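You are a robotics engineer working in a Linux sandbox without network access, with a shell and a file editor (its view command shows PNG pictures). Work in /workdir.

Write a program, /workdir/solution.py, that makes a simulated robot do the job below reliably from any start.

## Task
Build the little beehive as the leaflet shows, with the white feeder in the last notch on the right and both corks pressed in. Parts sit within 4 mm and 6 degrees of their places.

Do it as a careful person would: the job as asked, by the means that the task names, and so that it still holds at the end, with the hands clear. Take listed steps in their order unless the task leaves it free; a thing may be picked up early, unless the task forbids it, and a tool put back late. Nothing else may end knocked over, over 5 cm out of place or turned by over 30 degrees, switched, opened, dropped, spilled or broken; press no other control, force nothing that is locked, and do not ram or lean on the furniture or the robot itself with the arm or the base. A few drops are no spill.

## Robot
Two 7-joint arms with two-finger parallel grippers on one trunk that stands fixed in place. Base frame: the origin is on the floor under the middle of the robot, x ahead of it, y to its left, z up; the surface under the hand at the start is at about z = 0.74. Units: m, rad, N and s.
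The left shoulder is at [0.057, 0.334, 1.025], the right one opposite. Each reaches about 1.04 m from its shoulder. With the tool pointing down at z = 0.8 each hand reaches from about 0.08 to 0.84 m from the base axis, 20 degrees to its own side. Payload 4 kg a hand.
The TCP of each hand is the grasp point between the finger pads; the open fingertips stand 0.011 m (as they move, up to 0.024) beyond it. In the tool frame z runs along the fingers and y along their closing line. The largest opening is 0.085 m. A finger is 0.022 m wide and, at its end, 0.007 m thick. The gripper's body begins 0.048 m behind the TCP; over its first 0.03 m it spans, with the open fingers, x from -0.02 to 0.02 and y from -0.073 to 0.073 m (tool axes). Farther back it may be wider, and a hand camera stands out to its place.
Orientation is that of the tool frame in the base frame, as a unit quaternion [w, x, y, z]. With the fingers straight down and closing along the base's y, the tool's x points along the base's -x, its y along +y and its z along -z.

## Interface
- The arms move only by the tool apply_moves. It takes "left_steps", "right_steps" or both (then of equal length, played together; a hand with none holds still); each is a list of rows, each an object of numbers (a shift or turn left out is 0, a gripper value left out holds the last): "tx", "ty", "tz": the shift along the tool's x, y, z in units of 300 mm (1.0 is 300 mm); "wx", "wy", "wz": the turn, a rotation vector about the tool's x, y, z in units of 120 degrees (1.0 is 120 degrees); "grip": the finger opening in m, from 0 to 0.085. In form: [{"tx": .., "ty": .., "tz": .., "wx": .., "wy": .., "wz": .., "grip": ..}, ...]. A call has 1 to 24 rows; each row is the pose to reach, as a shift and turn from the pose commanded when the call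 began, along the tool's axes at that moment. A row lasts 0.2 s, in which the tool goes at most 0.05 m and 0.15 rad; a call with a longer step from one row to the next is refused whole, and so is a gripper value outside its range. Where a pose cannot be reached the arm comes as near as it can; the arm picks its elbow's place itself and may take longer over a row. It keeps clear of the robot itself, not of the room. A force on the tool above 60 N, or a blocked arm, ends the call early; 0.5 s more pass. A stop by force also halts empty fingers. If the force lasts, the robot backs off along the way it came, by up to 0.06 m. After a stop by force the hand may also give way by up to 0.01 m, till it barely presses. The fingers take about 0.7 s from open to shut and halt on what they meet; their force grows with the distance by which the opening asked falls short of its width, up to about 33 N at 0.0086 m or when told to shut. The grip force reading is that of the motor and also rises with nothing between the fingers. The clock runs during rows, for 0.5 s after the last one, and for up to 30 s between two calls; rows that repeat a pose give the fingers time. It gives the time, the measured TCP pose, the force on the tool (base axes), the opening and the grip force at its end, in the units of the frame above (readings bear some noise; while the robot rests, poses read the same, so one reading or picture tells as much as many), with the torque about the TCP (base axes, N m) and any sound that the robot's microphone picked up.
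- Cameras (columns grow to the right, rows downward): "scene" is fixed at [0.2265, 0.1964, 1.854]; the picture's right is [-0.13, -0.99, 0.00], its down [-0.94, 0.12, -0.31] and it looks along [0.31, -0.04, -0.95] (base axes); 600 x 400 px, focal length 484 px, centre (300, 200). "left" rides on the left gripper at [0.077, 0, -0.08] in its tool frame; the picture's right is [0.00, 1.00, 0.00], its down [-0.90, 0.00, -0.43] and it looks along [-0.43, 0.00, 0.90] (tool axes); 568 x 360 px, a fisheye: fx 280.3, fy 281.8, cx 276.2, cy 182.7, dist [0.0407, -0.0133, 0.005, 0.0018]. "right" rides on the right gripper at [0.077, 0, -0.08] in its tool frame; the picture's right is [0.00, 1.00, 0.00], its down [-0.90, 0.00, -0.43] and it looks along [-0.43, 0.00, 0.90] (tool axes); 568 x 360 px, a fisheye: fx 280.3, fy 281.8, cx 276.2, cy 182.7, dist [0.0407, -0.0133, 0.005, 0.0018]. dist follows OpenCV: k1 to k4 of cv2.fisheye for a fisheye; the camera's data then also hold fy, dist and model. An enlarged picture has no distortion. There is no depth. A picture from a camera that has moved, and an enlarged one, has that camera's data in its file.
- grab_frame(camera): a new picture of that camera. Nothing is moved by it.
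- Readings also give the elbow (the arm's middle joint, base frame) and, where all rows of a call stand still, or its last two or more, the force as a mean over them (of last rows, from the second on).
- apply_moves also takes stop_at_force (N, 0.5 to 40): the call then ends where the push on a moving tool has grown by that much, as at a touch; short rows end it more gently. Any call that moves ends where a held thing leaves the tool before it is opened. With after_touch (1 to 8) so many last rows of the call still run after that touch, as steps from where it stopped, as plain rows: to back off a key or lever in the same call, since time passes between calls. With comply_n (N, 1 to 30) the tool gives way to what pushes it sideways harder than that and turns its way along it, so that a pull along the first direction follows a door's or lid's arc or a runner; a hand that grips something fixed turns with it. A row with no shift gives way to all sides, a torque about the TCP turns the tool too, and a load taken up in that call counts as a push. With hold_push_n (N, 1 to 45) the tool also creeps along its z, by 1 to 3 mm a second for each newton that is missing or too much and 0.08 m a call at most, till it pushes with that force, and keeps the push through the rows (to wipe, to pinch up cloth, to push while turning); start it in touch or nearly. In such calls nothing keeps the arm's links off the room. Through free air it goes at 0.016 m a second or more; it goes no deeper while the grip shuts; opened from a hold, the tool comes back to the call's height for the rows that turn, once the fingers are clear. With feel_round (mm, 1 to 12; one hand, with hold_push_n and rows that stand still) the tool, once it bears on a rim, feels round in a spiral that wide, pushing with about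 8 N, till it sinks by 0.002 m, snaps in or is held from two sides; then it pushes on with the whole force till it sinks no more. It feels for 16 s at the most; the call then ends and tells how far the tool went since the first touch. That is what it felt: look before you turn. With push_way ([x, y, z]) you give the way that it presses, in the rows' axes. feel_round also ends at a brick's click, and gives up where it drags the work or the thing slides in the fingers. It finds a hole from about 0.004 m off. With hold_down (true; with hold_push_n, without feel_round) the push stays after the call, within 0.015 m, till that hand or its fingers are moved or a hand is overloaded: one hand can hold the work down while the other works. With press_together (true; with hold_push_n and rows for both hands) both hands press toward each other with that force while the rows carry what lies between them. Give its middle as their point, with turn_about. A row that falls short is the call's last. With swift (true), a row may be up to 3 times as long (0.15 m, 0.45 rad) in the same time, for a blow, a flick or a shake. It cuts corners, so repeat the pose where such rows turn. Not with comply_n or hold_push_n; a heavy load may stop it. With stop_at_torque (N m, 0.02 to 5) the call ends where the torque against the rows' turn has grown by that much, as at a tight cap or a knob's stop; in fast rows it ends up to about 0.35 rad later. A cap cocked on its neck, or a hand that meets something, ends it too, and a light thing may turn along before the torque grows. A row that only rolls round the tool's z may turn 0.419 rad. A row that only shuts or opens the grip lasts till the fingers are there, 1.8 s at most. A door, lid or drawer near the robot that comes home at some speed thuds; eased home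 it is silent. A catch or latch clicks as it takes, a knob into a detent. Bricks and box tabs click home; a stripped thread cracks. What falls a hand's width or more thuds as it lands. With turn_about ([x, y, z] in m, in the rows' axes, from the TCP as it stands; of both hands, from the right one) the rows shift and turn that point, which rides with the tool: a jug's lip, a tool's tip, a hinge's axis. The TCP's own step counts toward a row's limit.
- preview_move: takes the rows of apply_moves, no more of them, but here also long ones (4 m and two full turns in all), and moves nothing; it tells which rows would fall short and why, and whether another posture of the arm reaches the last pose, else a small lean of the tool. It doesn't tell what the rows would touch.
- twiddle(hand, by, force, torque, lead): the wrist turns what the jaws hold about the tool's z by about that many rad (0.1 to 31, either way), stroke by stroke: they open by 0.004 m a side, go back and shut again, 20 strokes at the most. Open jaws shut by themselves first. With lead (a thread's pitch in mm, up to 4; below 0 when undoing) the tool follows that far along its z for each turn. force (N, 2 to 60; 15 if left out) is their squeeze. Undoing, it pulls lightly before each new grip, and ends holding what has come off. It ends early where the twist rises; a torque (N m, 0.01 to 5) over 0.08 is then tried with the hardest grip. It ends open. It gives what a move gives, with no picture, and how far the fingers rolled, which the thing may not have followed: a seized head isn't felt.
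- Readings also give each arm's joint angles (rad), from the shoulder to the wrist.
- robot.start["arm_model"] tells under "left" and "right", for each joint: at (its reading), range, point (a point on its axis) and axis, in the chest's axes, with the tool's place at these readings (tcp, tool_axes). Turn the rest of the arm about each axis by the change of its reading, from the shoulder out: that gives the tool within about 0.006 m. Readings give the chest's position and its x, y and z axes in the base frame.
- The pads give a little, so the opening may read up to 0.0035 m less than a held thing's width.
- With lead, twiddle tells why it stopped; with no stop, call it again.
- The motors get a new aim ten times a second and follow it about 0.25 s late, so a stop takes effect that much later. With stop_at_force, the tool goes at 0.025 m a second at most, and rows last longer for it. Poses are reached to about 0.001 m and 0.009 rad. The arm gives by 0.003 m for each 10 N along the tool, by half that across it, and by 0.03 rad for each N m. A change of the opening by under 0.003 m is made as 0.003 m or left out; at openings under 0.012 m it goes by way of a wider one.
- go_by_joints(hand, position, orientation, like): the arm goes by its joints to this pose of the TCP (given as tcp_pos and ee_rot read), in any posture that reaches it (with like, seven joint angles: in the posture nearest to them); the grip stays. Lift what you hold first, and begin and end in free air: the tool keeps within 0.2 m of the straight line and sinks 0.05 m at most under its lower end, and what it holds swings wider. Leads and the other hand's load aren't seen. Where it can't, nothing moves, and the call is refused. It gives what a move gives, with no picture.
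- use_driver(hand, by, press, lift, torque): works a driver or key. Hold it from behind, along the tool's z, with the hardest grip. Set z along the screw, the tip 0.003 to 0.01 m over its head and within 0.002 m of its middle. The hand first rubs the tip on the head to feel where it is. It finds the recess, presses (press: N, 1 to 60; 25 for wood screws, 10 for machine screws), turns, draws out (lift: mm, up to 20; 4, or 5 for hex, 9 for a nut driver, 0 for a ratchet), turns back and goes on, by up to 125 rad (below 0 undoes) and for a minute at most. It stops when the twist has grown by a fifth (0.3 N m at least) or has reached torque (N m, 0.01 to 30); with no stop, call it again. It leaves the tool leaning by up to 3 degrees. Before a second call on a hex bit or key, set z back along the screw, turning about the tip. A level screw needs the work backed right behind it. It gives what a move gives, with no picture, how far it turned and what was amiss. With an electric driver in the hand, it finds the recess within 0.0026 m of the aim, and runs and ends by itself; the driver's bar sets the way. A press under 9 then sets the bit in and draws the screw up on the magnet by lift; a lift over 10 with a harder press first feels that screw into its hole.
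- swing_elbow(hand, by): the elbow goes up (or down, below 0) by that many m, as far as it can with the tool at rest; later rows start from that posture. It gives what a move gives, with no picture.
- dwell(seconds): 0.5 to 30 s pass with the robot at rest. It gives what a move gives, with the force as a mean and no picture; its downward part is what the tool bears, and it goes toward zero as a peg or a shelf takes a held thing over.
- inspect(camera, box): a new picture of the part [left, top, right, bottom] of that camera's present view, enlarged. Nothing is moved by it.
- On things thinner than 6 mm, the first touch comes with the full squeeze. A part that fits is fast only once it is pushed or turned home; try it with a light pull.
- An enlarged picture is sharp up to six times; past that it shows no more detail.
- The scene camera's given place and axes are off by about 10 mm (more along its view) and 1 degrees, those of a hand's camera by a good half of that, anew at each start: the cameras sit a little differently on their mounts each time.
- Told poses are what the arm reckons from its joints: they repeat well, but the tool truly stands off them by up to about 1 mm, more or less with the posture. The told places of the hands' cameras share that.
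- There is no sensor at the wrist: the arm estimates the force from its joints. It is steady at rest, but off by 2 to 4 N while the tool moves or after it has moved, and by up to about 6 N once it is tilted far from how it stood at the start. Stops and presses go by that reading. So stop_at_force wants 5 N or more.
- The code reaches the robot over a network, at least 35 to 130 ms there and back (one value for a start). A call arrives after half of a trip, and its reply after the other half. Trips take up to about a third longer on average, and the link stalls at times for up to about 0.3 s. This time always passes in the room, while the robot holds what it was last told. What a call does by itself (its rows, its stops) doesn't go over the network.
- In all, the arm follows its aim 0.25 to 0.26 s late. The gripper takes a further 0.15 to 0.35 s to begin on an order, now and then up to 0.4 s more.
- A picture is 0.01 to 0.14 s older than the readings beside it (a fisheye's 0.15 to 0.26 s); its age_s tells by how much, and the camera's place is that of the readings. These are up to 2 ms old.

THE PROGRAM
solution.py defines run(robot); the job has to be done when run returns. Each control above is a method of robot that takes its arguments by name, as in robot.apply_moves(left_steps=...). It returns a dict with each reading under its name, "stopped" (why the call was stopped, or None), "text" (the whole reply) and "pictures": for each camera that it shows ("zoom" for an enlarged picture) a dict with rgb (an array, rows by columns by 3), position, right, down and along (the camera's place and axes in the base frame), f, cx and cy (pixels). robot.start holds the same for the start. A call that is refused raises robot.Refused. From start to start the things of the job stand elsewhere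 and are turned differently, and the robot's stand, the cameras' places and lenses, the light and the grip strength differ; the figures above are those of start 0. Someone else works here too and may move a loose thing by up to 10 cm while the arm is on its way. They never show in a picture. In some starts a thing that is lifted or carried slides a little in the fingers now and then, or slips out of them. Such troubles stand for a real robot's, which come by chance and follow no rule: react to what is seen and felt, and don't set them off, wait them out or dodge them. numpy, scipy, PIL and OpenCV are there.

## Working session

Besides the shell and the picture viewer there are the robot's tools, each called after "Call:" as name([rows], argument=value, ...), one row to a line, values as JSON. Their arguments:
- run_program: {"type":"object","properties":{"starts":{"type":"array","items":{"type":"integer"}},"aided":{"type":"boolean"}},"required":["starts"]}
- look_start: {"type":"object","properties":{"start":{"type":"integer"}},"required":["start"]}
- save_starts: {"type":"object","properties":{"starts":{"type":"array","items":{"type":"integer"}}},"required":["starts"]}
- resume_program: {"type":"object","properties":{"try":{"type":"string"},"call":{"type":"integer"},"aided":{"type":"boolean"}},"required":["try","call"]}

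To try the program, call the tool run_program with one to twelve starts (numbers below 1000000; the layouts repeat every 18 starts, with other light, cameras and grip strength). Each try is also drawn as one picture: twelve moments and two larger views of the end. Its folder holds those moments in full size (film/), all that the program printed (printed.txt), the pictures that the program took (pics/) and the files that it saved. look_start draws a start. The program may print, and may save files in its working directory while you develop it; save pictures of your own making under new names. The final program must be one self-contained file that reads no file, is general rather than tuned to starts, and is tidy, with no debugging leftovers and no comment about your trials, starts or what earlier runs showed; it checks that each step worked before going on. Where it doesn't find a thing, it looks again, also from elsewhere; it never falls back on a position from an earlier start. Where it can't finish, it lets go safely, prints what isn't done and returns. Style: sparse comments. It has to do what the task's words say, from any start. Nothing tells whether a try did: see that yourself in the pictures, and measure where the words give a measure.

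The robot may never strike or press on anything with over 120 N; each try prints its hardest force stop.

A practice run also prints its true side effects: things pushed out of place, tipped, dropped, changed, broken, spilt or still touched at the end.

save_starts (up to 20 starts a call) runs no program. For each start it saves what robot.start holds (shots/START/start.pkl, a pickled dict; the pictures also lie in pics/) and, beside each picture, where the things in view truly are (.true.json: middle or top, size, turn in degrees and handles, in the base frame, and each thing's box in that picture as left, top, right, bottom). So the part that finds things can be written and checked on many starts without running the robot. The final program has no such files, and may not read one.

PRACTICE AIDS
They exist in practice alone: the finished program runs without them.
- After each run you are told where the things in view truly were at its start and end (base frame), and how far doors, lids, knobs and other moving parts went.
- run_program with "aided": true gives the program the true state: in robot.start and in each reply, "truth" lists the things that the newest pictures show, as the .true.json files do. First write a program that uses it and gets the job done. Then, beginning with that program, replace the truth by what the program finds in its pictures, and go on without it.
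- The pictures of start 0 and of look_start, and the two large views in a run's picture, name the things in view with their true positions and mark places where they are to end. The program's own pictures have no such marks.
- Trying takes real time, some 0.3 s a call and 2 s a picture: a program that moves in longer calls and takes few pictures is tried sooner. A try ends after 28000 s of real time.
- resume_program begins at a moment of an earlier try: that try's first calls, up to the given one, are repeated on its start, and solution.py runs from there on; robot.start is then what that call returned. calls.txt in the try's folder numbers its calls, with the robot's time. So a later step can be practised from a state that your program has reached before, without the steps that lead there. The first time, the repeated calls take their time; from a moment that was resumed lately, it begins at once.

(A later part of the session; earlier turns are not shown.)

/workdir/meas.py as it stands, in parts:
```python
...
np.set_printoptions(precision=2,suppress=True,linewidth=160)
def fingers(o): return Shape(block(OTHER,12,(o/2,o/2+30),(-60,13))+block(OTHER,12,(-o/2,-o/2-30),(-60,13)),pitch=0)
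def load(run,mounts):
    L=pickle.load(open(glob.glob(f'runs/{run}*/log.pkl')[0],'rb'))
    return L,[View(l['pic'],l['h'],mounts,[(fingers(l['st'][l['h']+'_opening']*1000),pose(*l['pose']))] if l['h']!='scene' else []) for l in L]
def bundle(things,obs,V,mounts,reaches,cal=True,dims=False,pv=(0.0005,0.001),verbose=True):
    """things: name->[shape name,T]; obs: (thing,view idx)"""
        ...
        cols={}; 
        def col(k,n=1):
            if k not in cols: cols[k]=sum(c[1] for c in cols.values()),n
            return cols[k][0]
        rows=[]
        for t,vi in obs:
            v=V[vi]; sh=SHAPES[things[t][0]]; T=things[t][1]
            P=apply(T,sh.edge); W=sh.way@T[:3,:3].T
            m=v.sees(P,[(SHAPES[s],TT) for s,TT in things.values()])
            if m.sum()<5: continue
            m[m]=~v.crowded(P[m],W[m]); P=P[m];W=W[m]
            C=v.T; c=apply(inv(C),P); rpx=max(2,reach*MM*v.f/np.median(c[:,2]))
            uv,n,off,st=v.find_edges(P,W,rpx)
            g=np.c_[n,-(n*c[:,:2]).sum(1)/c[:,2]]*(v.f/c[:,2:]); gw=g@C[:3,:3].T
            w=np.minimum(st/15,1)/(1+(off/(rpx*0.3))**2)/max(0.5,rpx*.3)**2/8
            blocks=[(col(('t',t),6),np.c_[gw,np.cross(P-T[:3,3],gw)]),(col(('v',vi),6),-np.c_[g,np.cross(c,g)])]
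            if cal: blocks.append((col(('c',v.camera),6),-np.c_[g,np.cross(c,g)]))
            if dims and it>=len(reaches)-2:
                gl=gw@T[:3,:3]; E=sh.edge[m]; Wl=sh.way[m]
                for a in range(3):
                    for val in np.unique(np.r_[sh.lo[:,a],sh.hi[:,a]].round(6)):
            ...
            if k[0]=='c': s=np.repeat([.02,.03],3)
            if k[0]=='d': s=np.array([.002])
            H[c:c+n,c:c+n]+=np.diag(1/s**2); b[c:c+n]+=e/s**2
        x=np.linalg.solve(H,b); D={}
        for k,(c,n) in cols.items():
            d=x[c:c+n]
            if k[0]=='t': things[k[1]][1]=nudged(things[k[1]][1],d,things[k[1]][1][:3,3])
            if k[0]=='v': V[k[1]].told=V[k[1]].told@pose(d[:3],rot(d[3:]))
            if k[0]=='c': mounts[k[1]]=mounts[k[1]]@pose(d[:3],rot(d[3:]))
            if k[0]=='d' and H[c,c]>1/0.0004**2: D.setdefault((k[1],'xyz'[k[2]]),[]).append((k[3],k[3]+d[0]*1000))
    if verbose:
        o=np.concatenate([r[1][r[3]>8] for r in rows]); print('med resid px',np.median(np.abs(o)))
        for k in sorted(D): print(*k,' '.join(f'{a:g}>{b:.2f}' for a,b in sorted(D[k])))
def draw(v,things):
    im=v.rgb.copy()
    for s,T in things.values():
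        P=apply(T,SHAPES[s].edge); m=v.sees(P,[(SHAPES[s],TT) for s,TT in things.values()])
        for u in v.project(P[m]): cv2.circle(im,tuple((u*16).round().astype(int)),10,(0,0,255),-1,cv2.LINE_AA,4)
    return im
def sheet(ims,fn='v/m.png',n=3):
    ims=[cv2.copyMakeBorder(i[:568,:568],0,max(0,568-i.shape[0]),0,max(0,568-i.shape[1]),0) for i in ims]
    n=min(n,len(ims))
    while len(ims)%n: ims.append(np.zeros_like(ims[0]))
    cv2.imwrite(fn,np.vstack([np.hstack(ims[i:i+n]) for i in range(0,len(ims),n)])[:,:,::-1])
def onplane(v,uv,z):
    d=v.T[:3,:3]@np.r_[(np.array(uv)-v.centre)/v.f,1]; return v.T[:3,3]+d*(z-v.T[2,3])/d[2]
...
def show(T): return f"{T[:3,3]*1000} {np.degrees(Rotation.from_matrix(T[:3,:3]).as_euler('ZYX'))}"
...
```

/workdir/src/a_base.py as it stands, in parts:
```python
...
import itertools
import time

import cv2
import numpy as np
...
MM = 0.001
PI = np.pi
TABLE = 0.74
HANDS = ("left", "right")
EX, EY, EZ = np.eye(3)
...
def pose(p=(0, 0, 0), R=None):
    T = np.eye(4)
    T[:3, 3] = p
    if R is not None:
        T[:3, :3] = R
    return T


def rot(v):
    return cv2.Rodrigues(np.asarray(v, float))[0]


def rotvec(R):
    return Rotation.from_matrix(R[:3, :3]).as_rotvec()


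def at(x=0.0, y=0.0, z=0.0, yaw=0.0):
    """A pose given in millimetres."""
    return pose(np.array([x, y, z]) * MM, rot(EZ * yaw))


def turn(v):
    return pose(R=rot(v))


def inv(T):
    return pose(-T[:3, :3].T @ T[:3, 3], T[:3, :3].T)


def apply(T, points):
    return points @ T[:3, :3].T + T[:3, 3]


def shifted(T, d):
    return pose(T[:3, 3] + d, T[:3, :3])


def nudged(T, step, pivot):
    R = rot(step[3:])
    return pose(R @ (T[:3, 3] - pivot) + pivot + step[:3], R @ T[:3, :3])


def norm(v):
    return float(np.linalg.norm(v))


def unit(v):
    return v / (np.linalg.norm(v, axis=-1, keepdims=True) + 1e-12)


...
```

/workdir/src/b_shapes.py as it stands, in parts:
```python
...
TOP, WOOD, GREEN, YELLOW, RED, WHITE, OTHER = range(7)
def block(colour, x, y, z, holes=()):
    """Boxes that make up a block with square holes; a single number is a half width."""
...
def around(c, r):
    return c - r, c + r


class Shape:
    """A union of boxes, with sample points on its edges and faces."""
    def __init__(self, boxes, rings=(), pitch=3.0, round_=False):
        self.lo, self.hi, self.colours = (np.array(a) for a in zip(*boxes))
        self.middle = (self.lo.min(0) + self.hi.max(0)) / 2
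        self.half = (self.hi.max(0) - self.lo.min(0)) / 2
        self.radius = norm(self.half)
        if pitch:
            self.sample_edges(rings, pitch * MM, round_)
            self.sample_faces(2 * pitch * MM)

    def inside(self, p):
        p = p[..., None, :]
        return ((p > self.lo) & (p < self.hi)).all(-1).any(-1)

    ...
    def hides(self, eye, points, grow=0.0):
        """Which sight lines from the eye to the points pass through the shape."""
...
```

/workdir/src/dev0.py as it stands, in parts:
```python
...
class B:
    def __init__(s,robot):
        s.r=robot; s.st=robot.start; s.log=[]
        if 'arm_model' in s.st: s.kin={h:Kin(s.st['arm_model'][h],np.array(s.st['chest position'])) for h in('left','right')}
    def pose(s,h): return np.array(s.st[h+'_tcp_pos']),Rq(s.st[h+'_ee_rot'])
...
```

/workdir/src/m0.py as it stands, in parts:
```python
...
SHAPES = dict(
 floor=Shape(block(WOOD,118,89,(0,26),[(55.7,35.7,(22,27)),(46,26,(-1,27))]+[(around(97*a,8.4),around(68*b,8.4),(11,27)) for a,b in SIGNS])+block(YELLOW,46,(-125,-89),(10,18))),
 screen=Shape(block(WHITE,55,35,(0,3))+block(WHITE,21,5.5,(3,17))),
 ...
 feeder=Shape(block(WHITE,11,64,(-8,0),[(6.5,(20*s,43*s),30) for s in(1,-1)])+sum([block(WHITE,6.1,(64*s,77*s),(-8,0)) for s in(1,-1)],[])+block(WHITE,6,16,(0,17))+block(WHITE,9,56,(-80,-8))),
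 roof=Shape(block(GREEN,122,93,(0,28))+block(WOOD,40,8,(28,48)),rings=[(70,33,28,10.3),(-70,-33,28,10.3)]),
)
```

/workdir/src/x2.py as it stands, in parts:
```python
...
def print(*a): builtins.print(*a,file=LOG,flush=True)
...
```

View /workdir/v/m.png

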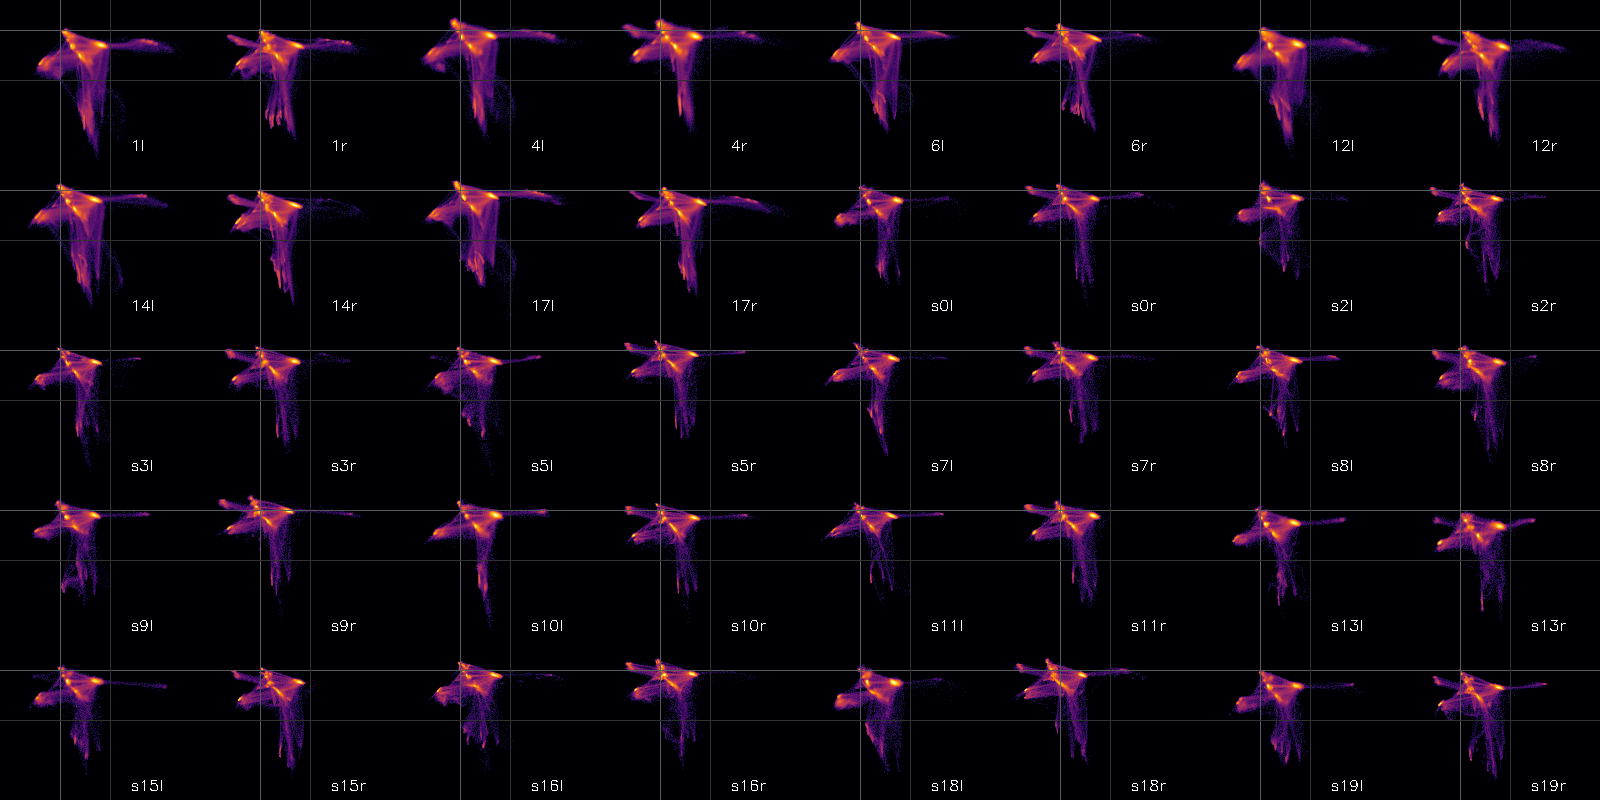

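```bash
cd /workdir; cat > src/c_fit.py <<'E'
# ---------------------------------------------------------------- pictures

TABLE_HUE = np.array([0.35, 0.10])
HUES = ((TOP, 0.35, 0.10), (TOP, 0.47, 0.13), (TOP, 0.25, 0.07), (WOOD, 0.16, 0.26), (WOOD, 0.22, 0.36),
        (GREEN, -0.2, 0.28), (GREEN, -0.15, 0.45), (YELLOW, 0.2, 0.8), (RED, 0.75, 0.07), (WHITE, 0, 0),
        (OTHER, 0.04, 0.16), (OTHER, -0.3, -0.03))


def hue_of(rgb):
    logs = np.log(rgb + 6.0)
    return logs[..., :2] - logs[..., 1:]


def hue_table():
    hues = np.array(HUES)
    grid = np.stack(np.meshgrid(*[np.arange(256) / 100 - 0.8] * 2, indexing="ij"), -1)
    return hues[np.linalg.norm(grid[..., None, :] - hues[:, 1:], axis=-1).argmin(-1), 0].astype(np.uint8)


HUE_TABLE = hue_table()


def pick(image, uv, how=cv2.INTER_LINEAR):
    return cv2.remap(image, np.asarray(uv, np.float32), None, how, borderMode=cv2.BORDER_REPLICATE)


class Camera:
    """What is learnt of a camera: its true pose in its told one, and its colour cast."""

    def __init__(self):
        self.mount, self.cast = np.eye(4), np.zeros(2)

    def balance(self, images):
        pixels = np.vstack([cv2.blur(image, (5, 5))[::5, ::5].reshape(-1, 3) for image in images])
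        hues, centre = hue_of(pixels[pixels.max(1) > 60].astype(float)), TABLE_HUE + [0.03, 0]
        for radius in (0.16, 0.13, 0.1, 0.08, 0.06):
            near = np.linalg.norm(hues - centre, axis=1) < radius
            if near.any():
                centre = np.median(hues[near], axis=0)
        self.cast = centre - TABLE_HUE


class Body:
    def __init__(self, kind, T, shape=None):
        self.kind, self.T, self.shape = kind, T, shape or SHAPES[kind]
        self.quality = 0.0

    @property
    def middle(self):
        return apply(self.T, self.shape.middle)

    def put(self, T):
        return Body(self.kind, T, self.shape)


class View:
    """A pinhole picture; blinds are the robot's own parts that may stand in it."""

    def __init__(self, picture, camera, blinds=()):
        self.rgb = picture["rgb"]
        self.f, self.centre = picture["f"], np.array([picture["cx"], picture["cy"]]) - 0.5
        u, _, vt = np.linalg.svd(np.array([picture["right"], picture["down"], picture["along"]]).T)
        self.told = pose(picture["position"], u @ vt)
        self.camera, self.blinds, self.slip = camera, list(blinds), np.eye(4)
        self.size = np.array(self.rgb.shape[1::-1])

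    @property
    def T(self):
        return self.told @ self.camera.mount @ self.slip

    @cached_property
    def smooth(self):
        return cv2.GaussianBlur(self.rgb.astype(np.float32), (0, 0), 0.7)

    @cached_property
    def labels(self):
        soft = cv2.GaussianBlur(self.smooth, (0, 0), 0.9)
        index = np.clip((hue_of(soft) - self.camera.cast + 0.805) * 100, 0, 255).astype(np.uint8)
        return np.where(soft.max(2) > 28, HUE_TABLE[index[..., 0], index[..., 1]], OTHER).astype(np.uint8)

    @cached_property
    def grain(self):
        """Edge strength and direction as a double-angle vector, sharp and blurred."""
        gx, gy = (cv2.Sobel(self.smooth, cv2.CV_32F, *d, scale=0.125) for d in ((1, 0), (0, 1)))
        field = np.dstack([(gx * gx - gy * gy).sum(2), 2 * (gx * gy).sum(2)])
        field /= np.linalg.norm(field, axis=2, keepdims=True) + 90
        return field, cv2.GaussianBlur(field, (0, 0), 2.5)

    def project(self, points):
        c = apply(inv(self.T), points)
        return c[..., :2] / np.maximum(c[..., 2:], 1e-3) * self.f + self.centre

    def within(self, uv, border=3):
        return ((uv > border) & (uv < self.size - 1 - border)).all(-1)

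    def scale(self, point):
        return self.f / max(0.05, apply(inv(self.T), point)[2])

    def sees(self, points, bodies):
        eye = self.T[:3, 3]
        seen = self.within(self.project(points))
        if not seen.any():
            return seen
        middle = points.mean(0)
        spread = np.linalg.norm(points - middle, axis=1).max()
        for grow, group in ((-2e-5, bodies), (0.002, self.blinds)):
            for body in group:
                if seen.any() and segment_distance(body.middle, eye, middle) < body.shape.radius + spread:
                    back = inv(body.T)
                    seen[seen] = ~body.shape.hides(apply(back, eye), apply(back, points[seen]), grow)
        return seen

    def cover(self, bodies):
        mask = np.zeros(self.rgb.shape[:2], np.uint8)
        for body in bodies:
            corners = apply(body.T, body.shape.corners)
            ahead = (apply(inv(self.T), corners)[..., 2] > 0.01).all(1)
            for box in self.project(corners[ahead]):
                cv2.fillConvexPoly(mask, cv2.convexHull(box.round().astype(np.int32)), 1)
        return cv2.dilate(mask, np.ones((5, 5), np.uint8)) > 0

    def edges_of(self, body, others):
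        """The body's edge points that this picture should show clear of other edges."""
        points, ways = apply(body.T, body.shape.edge), body.shape.way @ body.T[:3, :3].T
        rows = np.flatnonzero(self.sees(points, [body, *others]))
        if len(rows) < 3:
            return rows[:0]
        points, ways = points[rows], ways[rows]
        uv = self.project(points)
        tangent = self.project(points + MM * ways) - uv
        length = np.linalg.norm(tangent, axis=1)
        tangent = unit(tangent)
        i, j = cKDTree(uv).query_pairs(max(4.0, 2.5 * np.median(length)), output_type="ndarray").T
        d = uv[j] - uv[i]
        close = np.abs(d[:, 0] * tangent[i, 1] - d[:, 1] * tangent[i, 0]) < 3
        close &= np.abs((tangent[i] * tangent[j]).sum(1)) > 0.9
        close &= np.linalg.norm(np.cross(points[j] - points[i], ways[i]), axis=1) > 1.4 * MM
        depth = np.linalg.norm(points - self.T[:3, 3], axis=1)
        i, j = i[close], j[close]
        blurred = length * depth / self.f < 0.2 * MM
        blurred[np.where(depth[i] - points[i, 2] > depth[j] - points[j, 2], i, j)] = True
        return rows[~blurred]

    def faces_of(self, body, others):
        points = apply(body.T, body.shape.face)
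        facing = (unit(self.T[:3, 3] - points) * (body.shape.normal @ body.T[:3, :3].T)).sum(1)
        rows = thin(np.flatnonzero((facing > 0.2) & (body.shape.tint != OTHER)), 120)
        return rows[self.sees(points[rows], [body, *others])] if len(rows) else rows

    def find_edges(self, points, ways, reach):
        """For each edge point: the picture's normal, and the offset and strength of the likeliest edge along it."""
        uv = self.project(points)
        tangent = self.project(points + MM * ways) - uv
        length = np.linalg.norm(tangent, axis=1, keepdims=True)
        normal = unit(tangent)[:, ::-1] * [-1, 1]
        tangent = unit(tangent) * np.clip(length, 0.7, 3)
        steps = np.arange(-np.ceil(reach) - 2, np.ceil(reach) + 2.5)
        grid = uv[:, None] + steps[:, None] * normal[:, None]
        profile = sum(pick(self.smooth, grid + k * tangent[:, None], cv2.INTER_CUBIC) for k in (-0.8, 0, 0.8)) / 3
        slope = np.linalg.norm(profile[:, 2:] - profile[:, :-2], axis=2) / 2
        before, here, after = slope[:, :-2], slope[:, 1:-1], slope[:, 2:]
        merit = ((here >= before) & (here > after) & (here > 3)) * np.sqrt(np.minimum(here, 30))
        merit = merit * np.exp(-(steps[2:-2] / reach) ** 2)
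        best = np.arange(len(uv)), merit.argmax(1)
        bend = np.minimum(before[best] - 2 * here[best] + after[best], -1e-6)
        offset = steps[2:-2][best[1]] + np.clip((before[best] - after[best]) / (2 * bend), -0.5, 0.5)
        return normal, offset, here[best] * (merit[best] > 0)

    def agreement(self, points, ways, blurred):
        uv = self.project(points)
        t = unit(self.project(points + MM * ways) - uv)
        g = pick(self.grain[blurred], uv)
        return g[..., 0] * (t[..., 1] ** 2 - t[..., 0] ** 2) - g[..., 1] * 2 * t[..., 0] * t[..., 1]


# ---------------------------------------------------------------- fitting shapes to pictures

def best_views(body, views, others, count):
    points = apply(body.T, thin(body.shape.face, 30))
    shares = np.array([v.sees(points, others).mean() for v in views])
    merit = shares * np.sqrt([v.scale(body.middle) for v in views])
    rays = unit(np.array([v.T[:3, 3] for v in views]) - body.middle)
    chosen = []
    while len(chosen) < count and (merit * (shares > 0.25)).max() > 0:
        k = (merit * (shares > 0.25)).argmax()
        chosen.append(views[k])
        merit *= np.minimum(1, np.linalg.norm(rays - rays[k], axis=1) / 0.35 + 0.3)
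        merit[k] = 0
    return chosen


def quality(body, views, others=()):
    """How well the pictures bear out the body's edges and colours, from 0 to 1."""
    edges, colours = [], []
    for view in views:
        rows = view.edges_of(body, others)
        if len(rows):
            points, ways = apply(body.T, body.shape.edge[rows]), body.shape.way[rows] @ body.T[:3, :3].T
            reach = max(2, 1.5 * MM * view.scale(body.middle))
            _, offset, strength = view.find_edges(points, ways, reach)
            aligned = np.clip(view.agreement(points[None], ways[None], False)[0] * 4, 0, 1)
            edges.append(aligned * (strength > 0) * np.exp(-(1.5 * offset / reach) ** 2))
        rows = view.faces_of(body, others)
        if len(rows):
            uv = view.project(apply(body.T, body.shape.face[rows]))
            colours.append(pick(view.labels, uv[None], cv2.INTER_NEAREST)[0] == body.shape.tint[rows])
    if not edges or not colours:
        return 0.0
    edges = np.concatenate(edges)
    return edges.sum() / (len(edges) + 8) * min(1, np.concatenate(colours).mean() / 0.8)


def polish(body, views, others, spread, axes=np.eye(3), pivot=None, rounds=5):
    """Random search for the pose whose edges and colours agree best; spread is its range about the given axes."""
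    rng = np.random.default_rng(0)
    pivot = body.middle if pivot is None else pivot
    shape, start = body.shape, body.T
    shown = [(v, thin(v.edges_of(body, others), 90), thin(v.faces_of(body, others), 40)) for v in views]
    shown = [(v, e, f) for v, e, f in shown if len(e) and len(f)]
    if not shown:
        return
    spread = np.array(spread, float)
    elite = np.zeros((1, 6))
    for k in range(rounds):
        fresh = elite[rng.integers(len(elite), size=220)] + rng.normal(size=(220, 6)) * spread * 0.55 ** k
        steps = np.vstack([elite, fresh])
        turns = Rotation.from_rotvec(steps[:, 3:] @ axes.T).as_matrix().transpose(0, 2, 1)
        shifts = (pivot + steps[:, :3] @ axes.T)[:, None]
        score = 0
        for view, e, f in shown:
            points = (apply(start, shape.edge[e]) - pivot) @ turns + shifts
            ways = shape.way[e] @ start[:3, :3].T @ turns
            uv = view.project((apply(start, shape.face[f]) - pivot) @ turns + shifts)
            tints = pick(view.labels, uv, cv2.INTER_NEAREST) == shape.tint[f]
            score = score + len(e) * (view.agreement(points, ways, k < rounds - 2).mean(1) + 0.6 * tints.mean(1))
        elite = steps[np.argsort(-score)[:8]]
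    body.T = nudged(start, np.r_[axes @ elite[0, :3], axes @ elite[0, 3:]], pivot)


class Belief:
    """What is known of a body before a fit: a pose, and its doubt about a pivot along given axes."""

    def __init__(self, body, doubt, axes=np.eye(3), pivot=None, T=None):
        self.body, self.doubt, self.axes = body, np.array(doubt, float), axes
        self.T = body.T if T is None else T
        self.pivot = apply(self.T, body.shape.middle) if pivot is None else pivot

    def rows(self):
        D = self.T @ inv(self.body.T)
        weigh = np.kron(np.eye(2), self.axes.T) / self.doubt[:, None]
        return weigh, weigh @ np.r_[apply(D, self.pivot) - self.pivot, rotvec(D)]


def fit(beliefs, views, others=(), reaches=(3, 2, 1.2, 0.8, 0.8), loose=None):
    """Draws the bodies' edges onto the pictures' edges; loose gives the doubt of pictures that may move as well."""
    loose = loose or {}
    column = {id(x): 6 * k for k, x in enumerate([*beliefs, *loose])}
    bodies = [b.body for b in beliefs]
    others = [b for b in others if b not in bodies]
    size, shown = 6 * len(column), []
    for k, reach in enumerate(reaches):
        if k in (0, len(reaches) // 2):
            shown = [(b, v, v.edges_of(b.body, [x for x in bodies if x is not b.body] + others))
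                     for b in beliefs for v in views]
        H, g = np.zeros((size, size)), np.zeros(size)

        def add(keys, J, r):
            index = np.concatenate([column[id(key)] + np.arange(6) for key in keys])
            H[np.ix_(index, index)] += J.T @ J
            g[index] += J.T @ r
        for belief, view, rows in shown:
            if len(rows) < 3:
                continue
            body, C = belief.body, view.T
            points = apply(body.T, body.shape.edge[rows])
            c = apply(inv(C), points)
            pixels = max(1.8, reach * MM * view.f / np.median(c[:, 2]))
            normal, offset, strength = view.find_edges(points, body.shape.way[rows] @ body.T[:3, :3].T, pixels)
            weight = np.minimum(strength / 15, 1) / np.sqrt(1 + (offset / (0.3 * pixels)) ** 2) / (0.8 * pixels)
            local = np.c_[normal, -(normal * c[:, :2]).sum(1) / c[:, 2]] * (weight * view.f / c[:, 2])[:, None]
            world = local @ C[:3, :3].T
            J = np.c_[world, np.cross(points - belief.pivot, world)]
            if view in loose:
                add((belief, view), np.c_[J, -local, -np.cross(c, local)], weight * offset)
            else:
                add((belief,), J, weight * offset)
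        for belief in beliefs:
            add((belief,), *belief.rows())
        for view, doubt in loose.items():
            weigh = np.diag(1 / np.repeat(doubt, 3))
            add((view,), weigh, -weigh @ np.r_[view.slip[:3, 3], rotvec(view.slip)])
        step = np.linalg.solve(H, g).reshape(-1, 6)
        for belief, d in zip(beliefs, step):
            belief.body.T = nudged(belief.body.T, d, belief.pivot)
        for view, d in zip(loose, step[len(beliefs):]):
            view.slip = view.slip @ pose(d[:3], rot(d[3:]))


class ColourSpace:
    """For each cell over the table, the share of pictures that show a colour there, known bodies left aside."""

    def __init__(self, views, known, colours, cell=0.004):
        self.cell, self.origin = cell, np.array([0.1, -0.7, TABLE])
        nx, ny, nz = (np.array([1.05, 1.5, 0.18]) / cell).astype(int)
        counts = {c: np.zeros((nz, ny, nx), np.uint8) for c in colours}
        total = np.zeros((nz, ny, nx), np.uint8)
        for view in views:
            labels = np.where(view.cover([*known, *view.blinds]), 255, view.labels).astype(np.uint8)
            P = np.array([[view.f, 0, view.centre[0]], [0, view.f, view.centre[1]], [0, 0, 1]]) @ inv(view.T)[:3]
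            for k in range(nz):
                H = np.c_[P[:, :2] * cell, P @ np.r_[self.origin + EZ * k * cell, 1]]
                layer = cv2.warpPerspective(labels, H, (nx, ny), flags=cv2.INTER_NEAREST | cv2.WARP_INVERSE_MAP,
                                            borderValue=255)
                total[k] += layer != 255
                for c in colours:
                    counts[c][k] += layer == c
        self.share = {c: counts[c] / (total + np.float32(0.7)) for c in colours}

    def propose(self, shape, rests, count):
        """The likeliest poses of a shape; rests are the poses it may have over the origin."""
        main = np.bincount(shape.tint).argmax()
        likely = ndimage.maximum_filter(self.share[main].max(0) > 0.45, int(2 * shape.half.min() / self.cell) + 3)
        stride = 1 if shape.radius < 0.1 else 2
        ys, xs = (stride * a for a in np.nonzero(ndimage.binary_fill_holes(likely)[::stride, ::stride]))
        if not len(xs):
            return []
        nz, ny, nx = self.share[main].shape
        found = []
        for rest in rests:
            normals = shape.normal @ rest[:3, :3].T
            inner = thin(np.flatnonzero((normals[:, 2] > -0.3) & (shape.tint != OTHER)), 60)
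            outer = shape.face + 0.009 * shape.normal
            outer = thin(outer[(np.abs(normals[:, 2]) < 0.75) & ~shape.inside(outer)], 40)
            points = apply(rest, np.vstack([shape.face[inner] - 0.001 * shape.normal[inner], outer]))
            cells = np.round((points - EZ * TABLE) / self.cell).astype(int)
            offsets = (np.clip(cells[:, 2], 0, nz - 1) * ny + cells[:, 1]) * nx + cells[:, 0]
            tints = np.r_[shape.tint[inner], [main] * len(outer)]
            weights = np.r_[np.full(len(inner), 1 / len(inner)), np.full(len(outer), -0.7 / len(outer))]

            def scores(spots, rows):
                return sum(weights[r] * self.share[tints[r]].take(spots + offsets[r], mode="clip") for r in rows)
            spots = ys * nx + xs
            spots = spots[scores(spots, range(0, len(inner), 8)) > 0.3 / 8]
            score = scores(spots, range(len(offsets)))
            for k in np.argsort(-score)[:150]:
                found.append((score[k], spots[k] % nx, spots[k] // nx, rest))
        found.sort(key=lambda f: -f[0])
        poses = []
        for score, x, y, rest in found[:6000]:
            T = shifted(rest, np.r_[self.origin[:2] + self.cell * np.array([x, y]), 0])
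            if len(poses) == count or score < 0.15:
                break
            if all(norm(apply(T, shape.middle) - apply(P, shape.middle)) > 0.022 for P in poses):
                poses.append(T)
        return poses


E
python3 - <<'E'
s=open('/workdir/src/a_base.py').read()
s=s.replace("import time\n","import time\nfrom functools import cached_property\n")
s+='''def thin(rows, count):
    return rows if len(rows) <= count else rows[np.random.default_rng(0).permutation(len(rows))[:count]]


def segment_distance(p, a, b):
    t = np.clip((p - a) @ (b - a) / ((b - a) @ (b - a) + 1e-12), 0, 1)
    return np.linalg.norm(p - a - t[..., None] * (b - a), axis=-1)


'''
open('/workdir/src/a_base.py','w').write(s)
s=open('/workdir/src/b_shapes.py').read()
s=s.replace("        if pitch:\n","""        picks = np.array(list(itertools.product((False, True), repeat=3)))
        self.corners = np.where(picks, self.hi[:, None], self.lo[:, None])
        if pitch:
""")
open('/workdir/src/b_shapes.py','w').write(s)
s=open('/workdir/meas.py').read()
s=s.replace("""[View(l['pic'],l['h'],mounts,[(fingers(l['st'][l['h']+'_opening']*1000),pose(*l['pose']))] if l['h']!='scene' else []) for l in L]""","""[View(l['pic'],mounts[l['h']],[Body('f',pose(*l['pose']),fingers(l['st'][l['h']+'_opening']*1000))] if l['h']!='scene' else []) for l in L]""")
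s=s.replace("    return L,[","    for h in mounts:\n        if any(l['h']==h for l in L): mounts[h].balance([l['pic']['rgb'] for l in L if l['h']==h])\n    return L,[")
s=s.replace("""            m=v.sees(P,[(SHAPES[s],TT) for s,TT in things.values()])
            if m.sum()<5: continue
            m[m]=~v.crowded(P[m],W[m]); P=P[m];W=W[m]""","""            m=v.edges_of(Body(*things[t]),[Body(*x) for k,x in things.items() if k!=t])
            if len(m)<5: continue
            P=P[m];W=W[m]""").replace("uv,n,off,st=v.find","n,off,st=v.find")
s=s.replace("mounts[k[1]]=mounts[k[1]]@","k[1].mount=k[1].mount@").replace("v.sees(P,[(SHAPES[s],TT) for s,TT in things.values()])","v.sees(P,[Body(s,TT) for s,TT in things.values()])")
s=s.replace("block(OTHER,12,(o/2,o/2+30),(-60,13))+block(OTHER,12,(-o/2,-o/2-30),(-60,13))","sum([block(OTHER,12,(s*o/2,s*(o/2+9)),(-30,13+(85-o)/7))+block(OTHER,19,(s*o/2,s*(o/2+33)),(-70,-22)) for s in(1,-1)],[])")
s+='''
def rests(kind,Rs,zs=(0,)):
    sh=SHAPES[kind]; out=[]
    for R in Rs:
        for z in zs:
            m=R@sh.middle; out.append(pose([-m[0],-m[1],TABLE+z-(sh.corners@R.T)[...,2].min()],R))
    return out
def yaws(n,span=2*PI,R=np.eye(3)): return [rot(EZ*a)@R for a in np.arange(n)*span/n]
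'''
open('/workdir/meas.py','w').write(s)
E
cat > t1.py <<'E'
exec(open('meas.py').read())
mounts={h:Camera() for h in HANDS}
L,V=load('006',mounts)
d=np.radians
T0=at(605,63,740,d(-179))
ids=[0,1,2,3,4,5,22,23,24]
from scipy.optimize import least_squares
est={}
for i in ids:
    b=Body('floor',T0); t=time.time()
    polish(b,[V[i]],[],[.008,.008,.003,0,0,.02]); fit([Belief(b,[.02]*3+[.02]*3)],[V[i]])
    print(i,show(b.T),round(quality(b,[V[i]]),2),round(time.time()-t,2)); est[i]=inv(V[i].told)@b.T
def res(x):
    M={h:pose(x[6*k:6*k+3],rot(x[6*k+3:6*k+6])) for k,h in enumerate(HANDS)}; F=pose([x[12],x[13],.74],rot(EZ*x[14]))
    return np.concatenate([np.r_[D[:3,3]*1000,rotvec(D)*300] for D in[inv(F)@V[i].told@M[L[i]['h']]@est[i] for i in ids]])
x=least_squares(res,np.r_[np.zeros(12),.605,.063,d(-179)]).x
print(res(x).reshape(-1,6),x*1000)
for k,h in enumerate(HANDS): mounts[h].mount=pose(x[6*k:6*k+3],rot(x[6*k+3:6*k+6]))
th=dict(floor=['floor',pose([x[12],x[13],.74],rot(EZ*x[14]))])
obs=[('floor',i) for i in ids+[6,7]]
bundle(th,obs,V,mounts,[3,2,2,1.5,1.5,1.5],dims=True)
for h in mounts: print(h,show(mounts[h].mount))
print(show(th['floor'][1]))
pickle.dump({h:m.mount for h,m in mounts.items()},open('mounts0.pkl','wb'))
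E
time python3 t1.py
```

```text
0 [596.42  66.48 738.12] [-179.06    0.04   -0.11] 0.85 0.1
1 [601.92  49.83 741.07] [-179.21   -0.27    0.47] 0.85 0.1
2 [613.03  72.15 740.63] [-179.15    0.48    0.05] 0.85 0.09
3 [612.16  49.74 742.9 ] [-179.18   -0.02    0.7 ] 0.86 0.1
4 [595.37  58.81 743.22] [-179.38   -0.32    0.16] 0.84 0.1
5 [602.95  72.74 739.51] [-179.03    0.32   -0.16] 0.86 0.11
22 [611.86  61.13 739.04] [-179.46    0.55   -0.2 ] 0.83 0.13
23 [607.19  67.16 737.76] [-179.53   -0.1    -0.36] 0.85 0.1
24 [602.74  60.75 738.81] [-179.52   -0.12    0.24] 0.87 0.11
[[-0.15  0.45  0.58  0.93  1.15  0.09]
 [ 0.17  0.66  0.11  1.48  0.21 -0.21]
 [-0.49  0.86 -0.3   1.24  0.89  0.1 ]
 [-1.41  0.36  0.3   1.87  0.48  0.17]
 [ 0.56  0.19 -1.    1.44  0.1  -0.64]
 [-0.87  0.22  0.85  0.98  1.4   0.43]
 [ 0.18 -0.43 -0.59  0.01  0.83  0.06]
 [ 1.14 -0.94 -0.49  0.16  0.09 -0.06]
 [ 0.87 -1.38  1.08 -0.5   0.52  0.07]] [    3.49    -9.93    -2.45     3.28     5.03     2.01    -2.26     2.49    -0.37    -6.86     3.67    -4.83   607.29    61.75 -3127.49]
med resid px 0.8381785005331039
floor x -118>-118.11 -105.4>-105.46 -88.6>-88.85 -55.7>-55.92 -46>-46.18 46>46.17 55.7>55.91 88.6>88.85 105.4>105.45 118>118.15
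floor y -125>-125.24 -89>-89.03 -76.4>-76.36 -59.6>-59.75 -35.7>-35.86 -26>-26.62 26>26.55 35.7>35.84 59.6>59.76 76.4>76.45 89>89.27
floor z 18>18.74 22>22.22 26>27.09
left [  2.82 -10.17  -4.  ] [0.05 0.4  0.12]
right [-2.99  3.12 -1.92] [-0.35  0.33 -0.34]
[607.17  61.92 740.  ] [-179.11    0.      0.  ]
real	0m2.676s
user	0m2.514s
sys	0m0.224s
```

```bash
cd /workdir; python3 - <<'E'
s=open('src/m0.py').read()
s=s.replace("roof=Shape(block(GREEN,122,93,(0,28))+block(WOOD,40,8,(28,48)),rings=[(70,33,28,10.3),(-70,-33,28,10.3)]),",
"""roof=Shape(block(GREEN,122,93,(0,34))+block(WOOD,40,8,(34,54)),rings=[(70,34,34,10.3),(-70,-34,34,10.3)]),
 strip=Shape(block(WOOD,145,30,(0,30),[(around(x,8.7),8.7,(15,31)) for x in(-120,-58,4,66)]+[(around(125,2.3),23.5,(5,31))])),
 rack=Shape(sum([block(WOOD,around(x,9),100,(0,36),[(99,around(y,6.7),(6,40)) for y in(-78,-25,25,75)]) for x in(-42,42)],[])+sum([block(WOOD,33,around(y,8),(0,8)) for y in(-50,50)],[])),
 stand=Shape(block(WOOD,125,76,(0,10))+sum([block(WOOD,125,around(y,5),(76,88))+block(WOOD,(113,125),around(y,5),(10,76))+block(WOOD,(-113,-125),around(y,5),(10,76)) for y in(-71,71)],[])),
 cork=Shape(block(WOOD,10,10,(12,24))+block(WOOD,7,7,(0,12)),rings=[(0,0,24,14)],round_=True,pitch=2),""")
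s=s.replace("(55.7,35.7,(22,27)),(46,26,","(56,36,(21.5,27)),(46,26.5,").replace("8.4)","8.35)")
open('src/m0.py','w').write(s)
E
cat > t3.py <<'E'
exec(open('meas.py').read())
mounts={h:Camera() for h in HANDS}
L,V=load('006',mounts)
for h,m in pickle.load(open('mounts0.pkl','rb')).items(): mounts[h].mount=m@at(z=1)
d=np.radians
th=dict(floor=['floor',at(607,62,740,d(-179.1))],screen=['screen',at(427,102,740,d(-97))],
 gate=['gate',at(657,-62,740,d(88))@turn(-EX*PI/2)@at(z=-34)],
 front=['front',at(458,357,746,d(-95))],back=['back',at(608,345,746,d(-95))],s1=['side',at(508,353,746,d(-95))],s2=['side',at(558,349,746,d(-95))],
 rack=['rack',at(533,351,740,d(-95))],stand=['stand',at(461,-231,740,d(-90))],
 feeder=['feeder',at(460,-331,836,d(-90))],roof=['roof',at(660,-250,740,d(-96))],
 p1=['post',at(735,544,754,d(83))],p2=['post',at(571,518,754,d(-38))],p3=['post',at(378,358,754,d(-165))],p4=['post',at(482,496,754,d(-48))])
for k in range(5): th[f'f{k}']=['frame',at(461,-131-40*k,836,d(-90))]
print([onplane(V[21],(u-1136,v-568),.77)*1000 for u,v in[(1219,852),(1449,849),(1557,847),(1599,794),(1591,899)]])
for k in range(4):
    b=Body('post',th['p1'][1]@at(yaw=k*PI/2)); polish(b,[V[13]],[],[.003,.003,0,0,0,.02]); fit([Belief(b,[.003,.003,.001,.001,.001,.05])],[V[13]]); print(k,quality(b,[V[13]]),show(b.T))
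pickle.dump(th,open('th0.pkl','wb'))
sheet([draw(V[i],th) for i in(17,19,26,27,32,10)])
E
time python3 t3.py
```

```text
[array([686.07, 462.37, 770.  ]), array([686.82, 338.5 , 770.  ]), array([687.51, 280.15, 770.  ]), array([716.34, 260.05, 770.  ]), array([657.18, 259.1 , 770.  ])]
0 0.37511256428205453 [737.25 544.69 754.57] [83.44 -0.    0.  ]
1 0.4504142864188365 [737.21 544.54 754.65] [173.51  -0.    -0.  ]
2 0.8598675390021497 [737.22 544.61 754.96] [-96.45   0.    -0.  ]
3 0.4599528253348882 [737.3  544.69 754.56] [-6.45  0.    0.  ]
real	0m1.586s
user	0m1.378s
sys	0m0.151s
```

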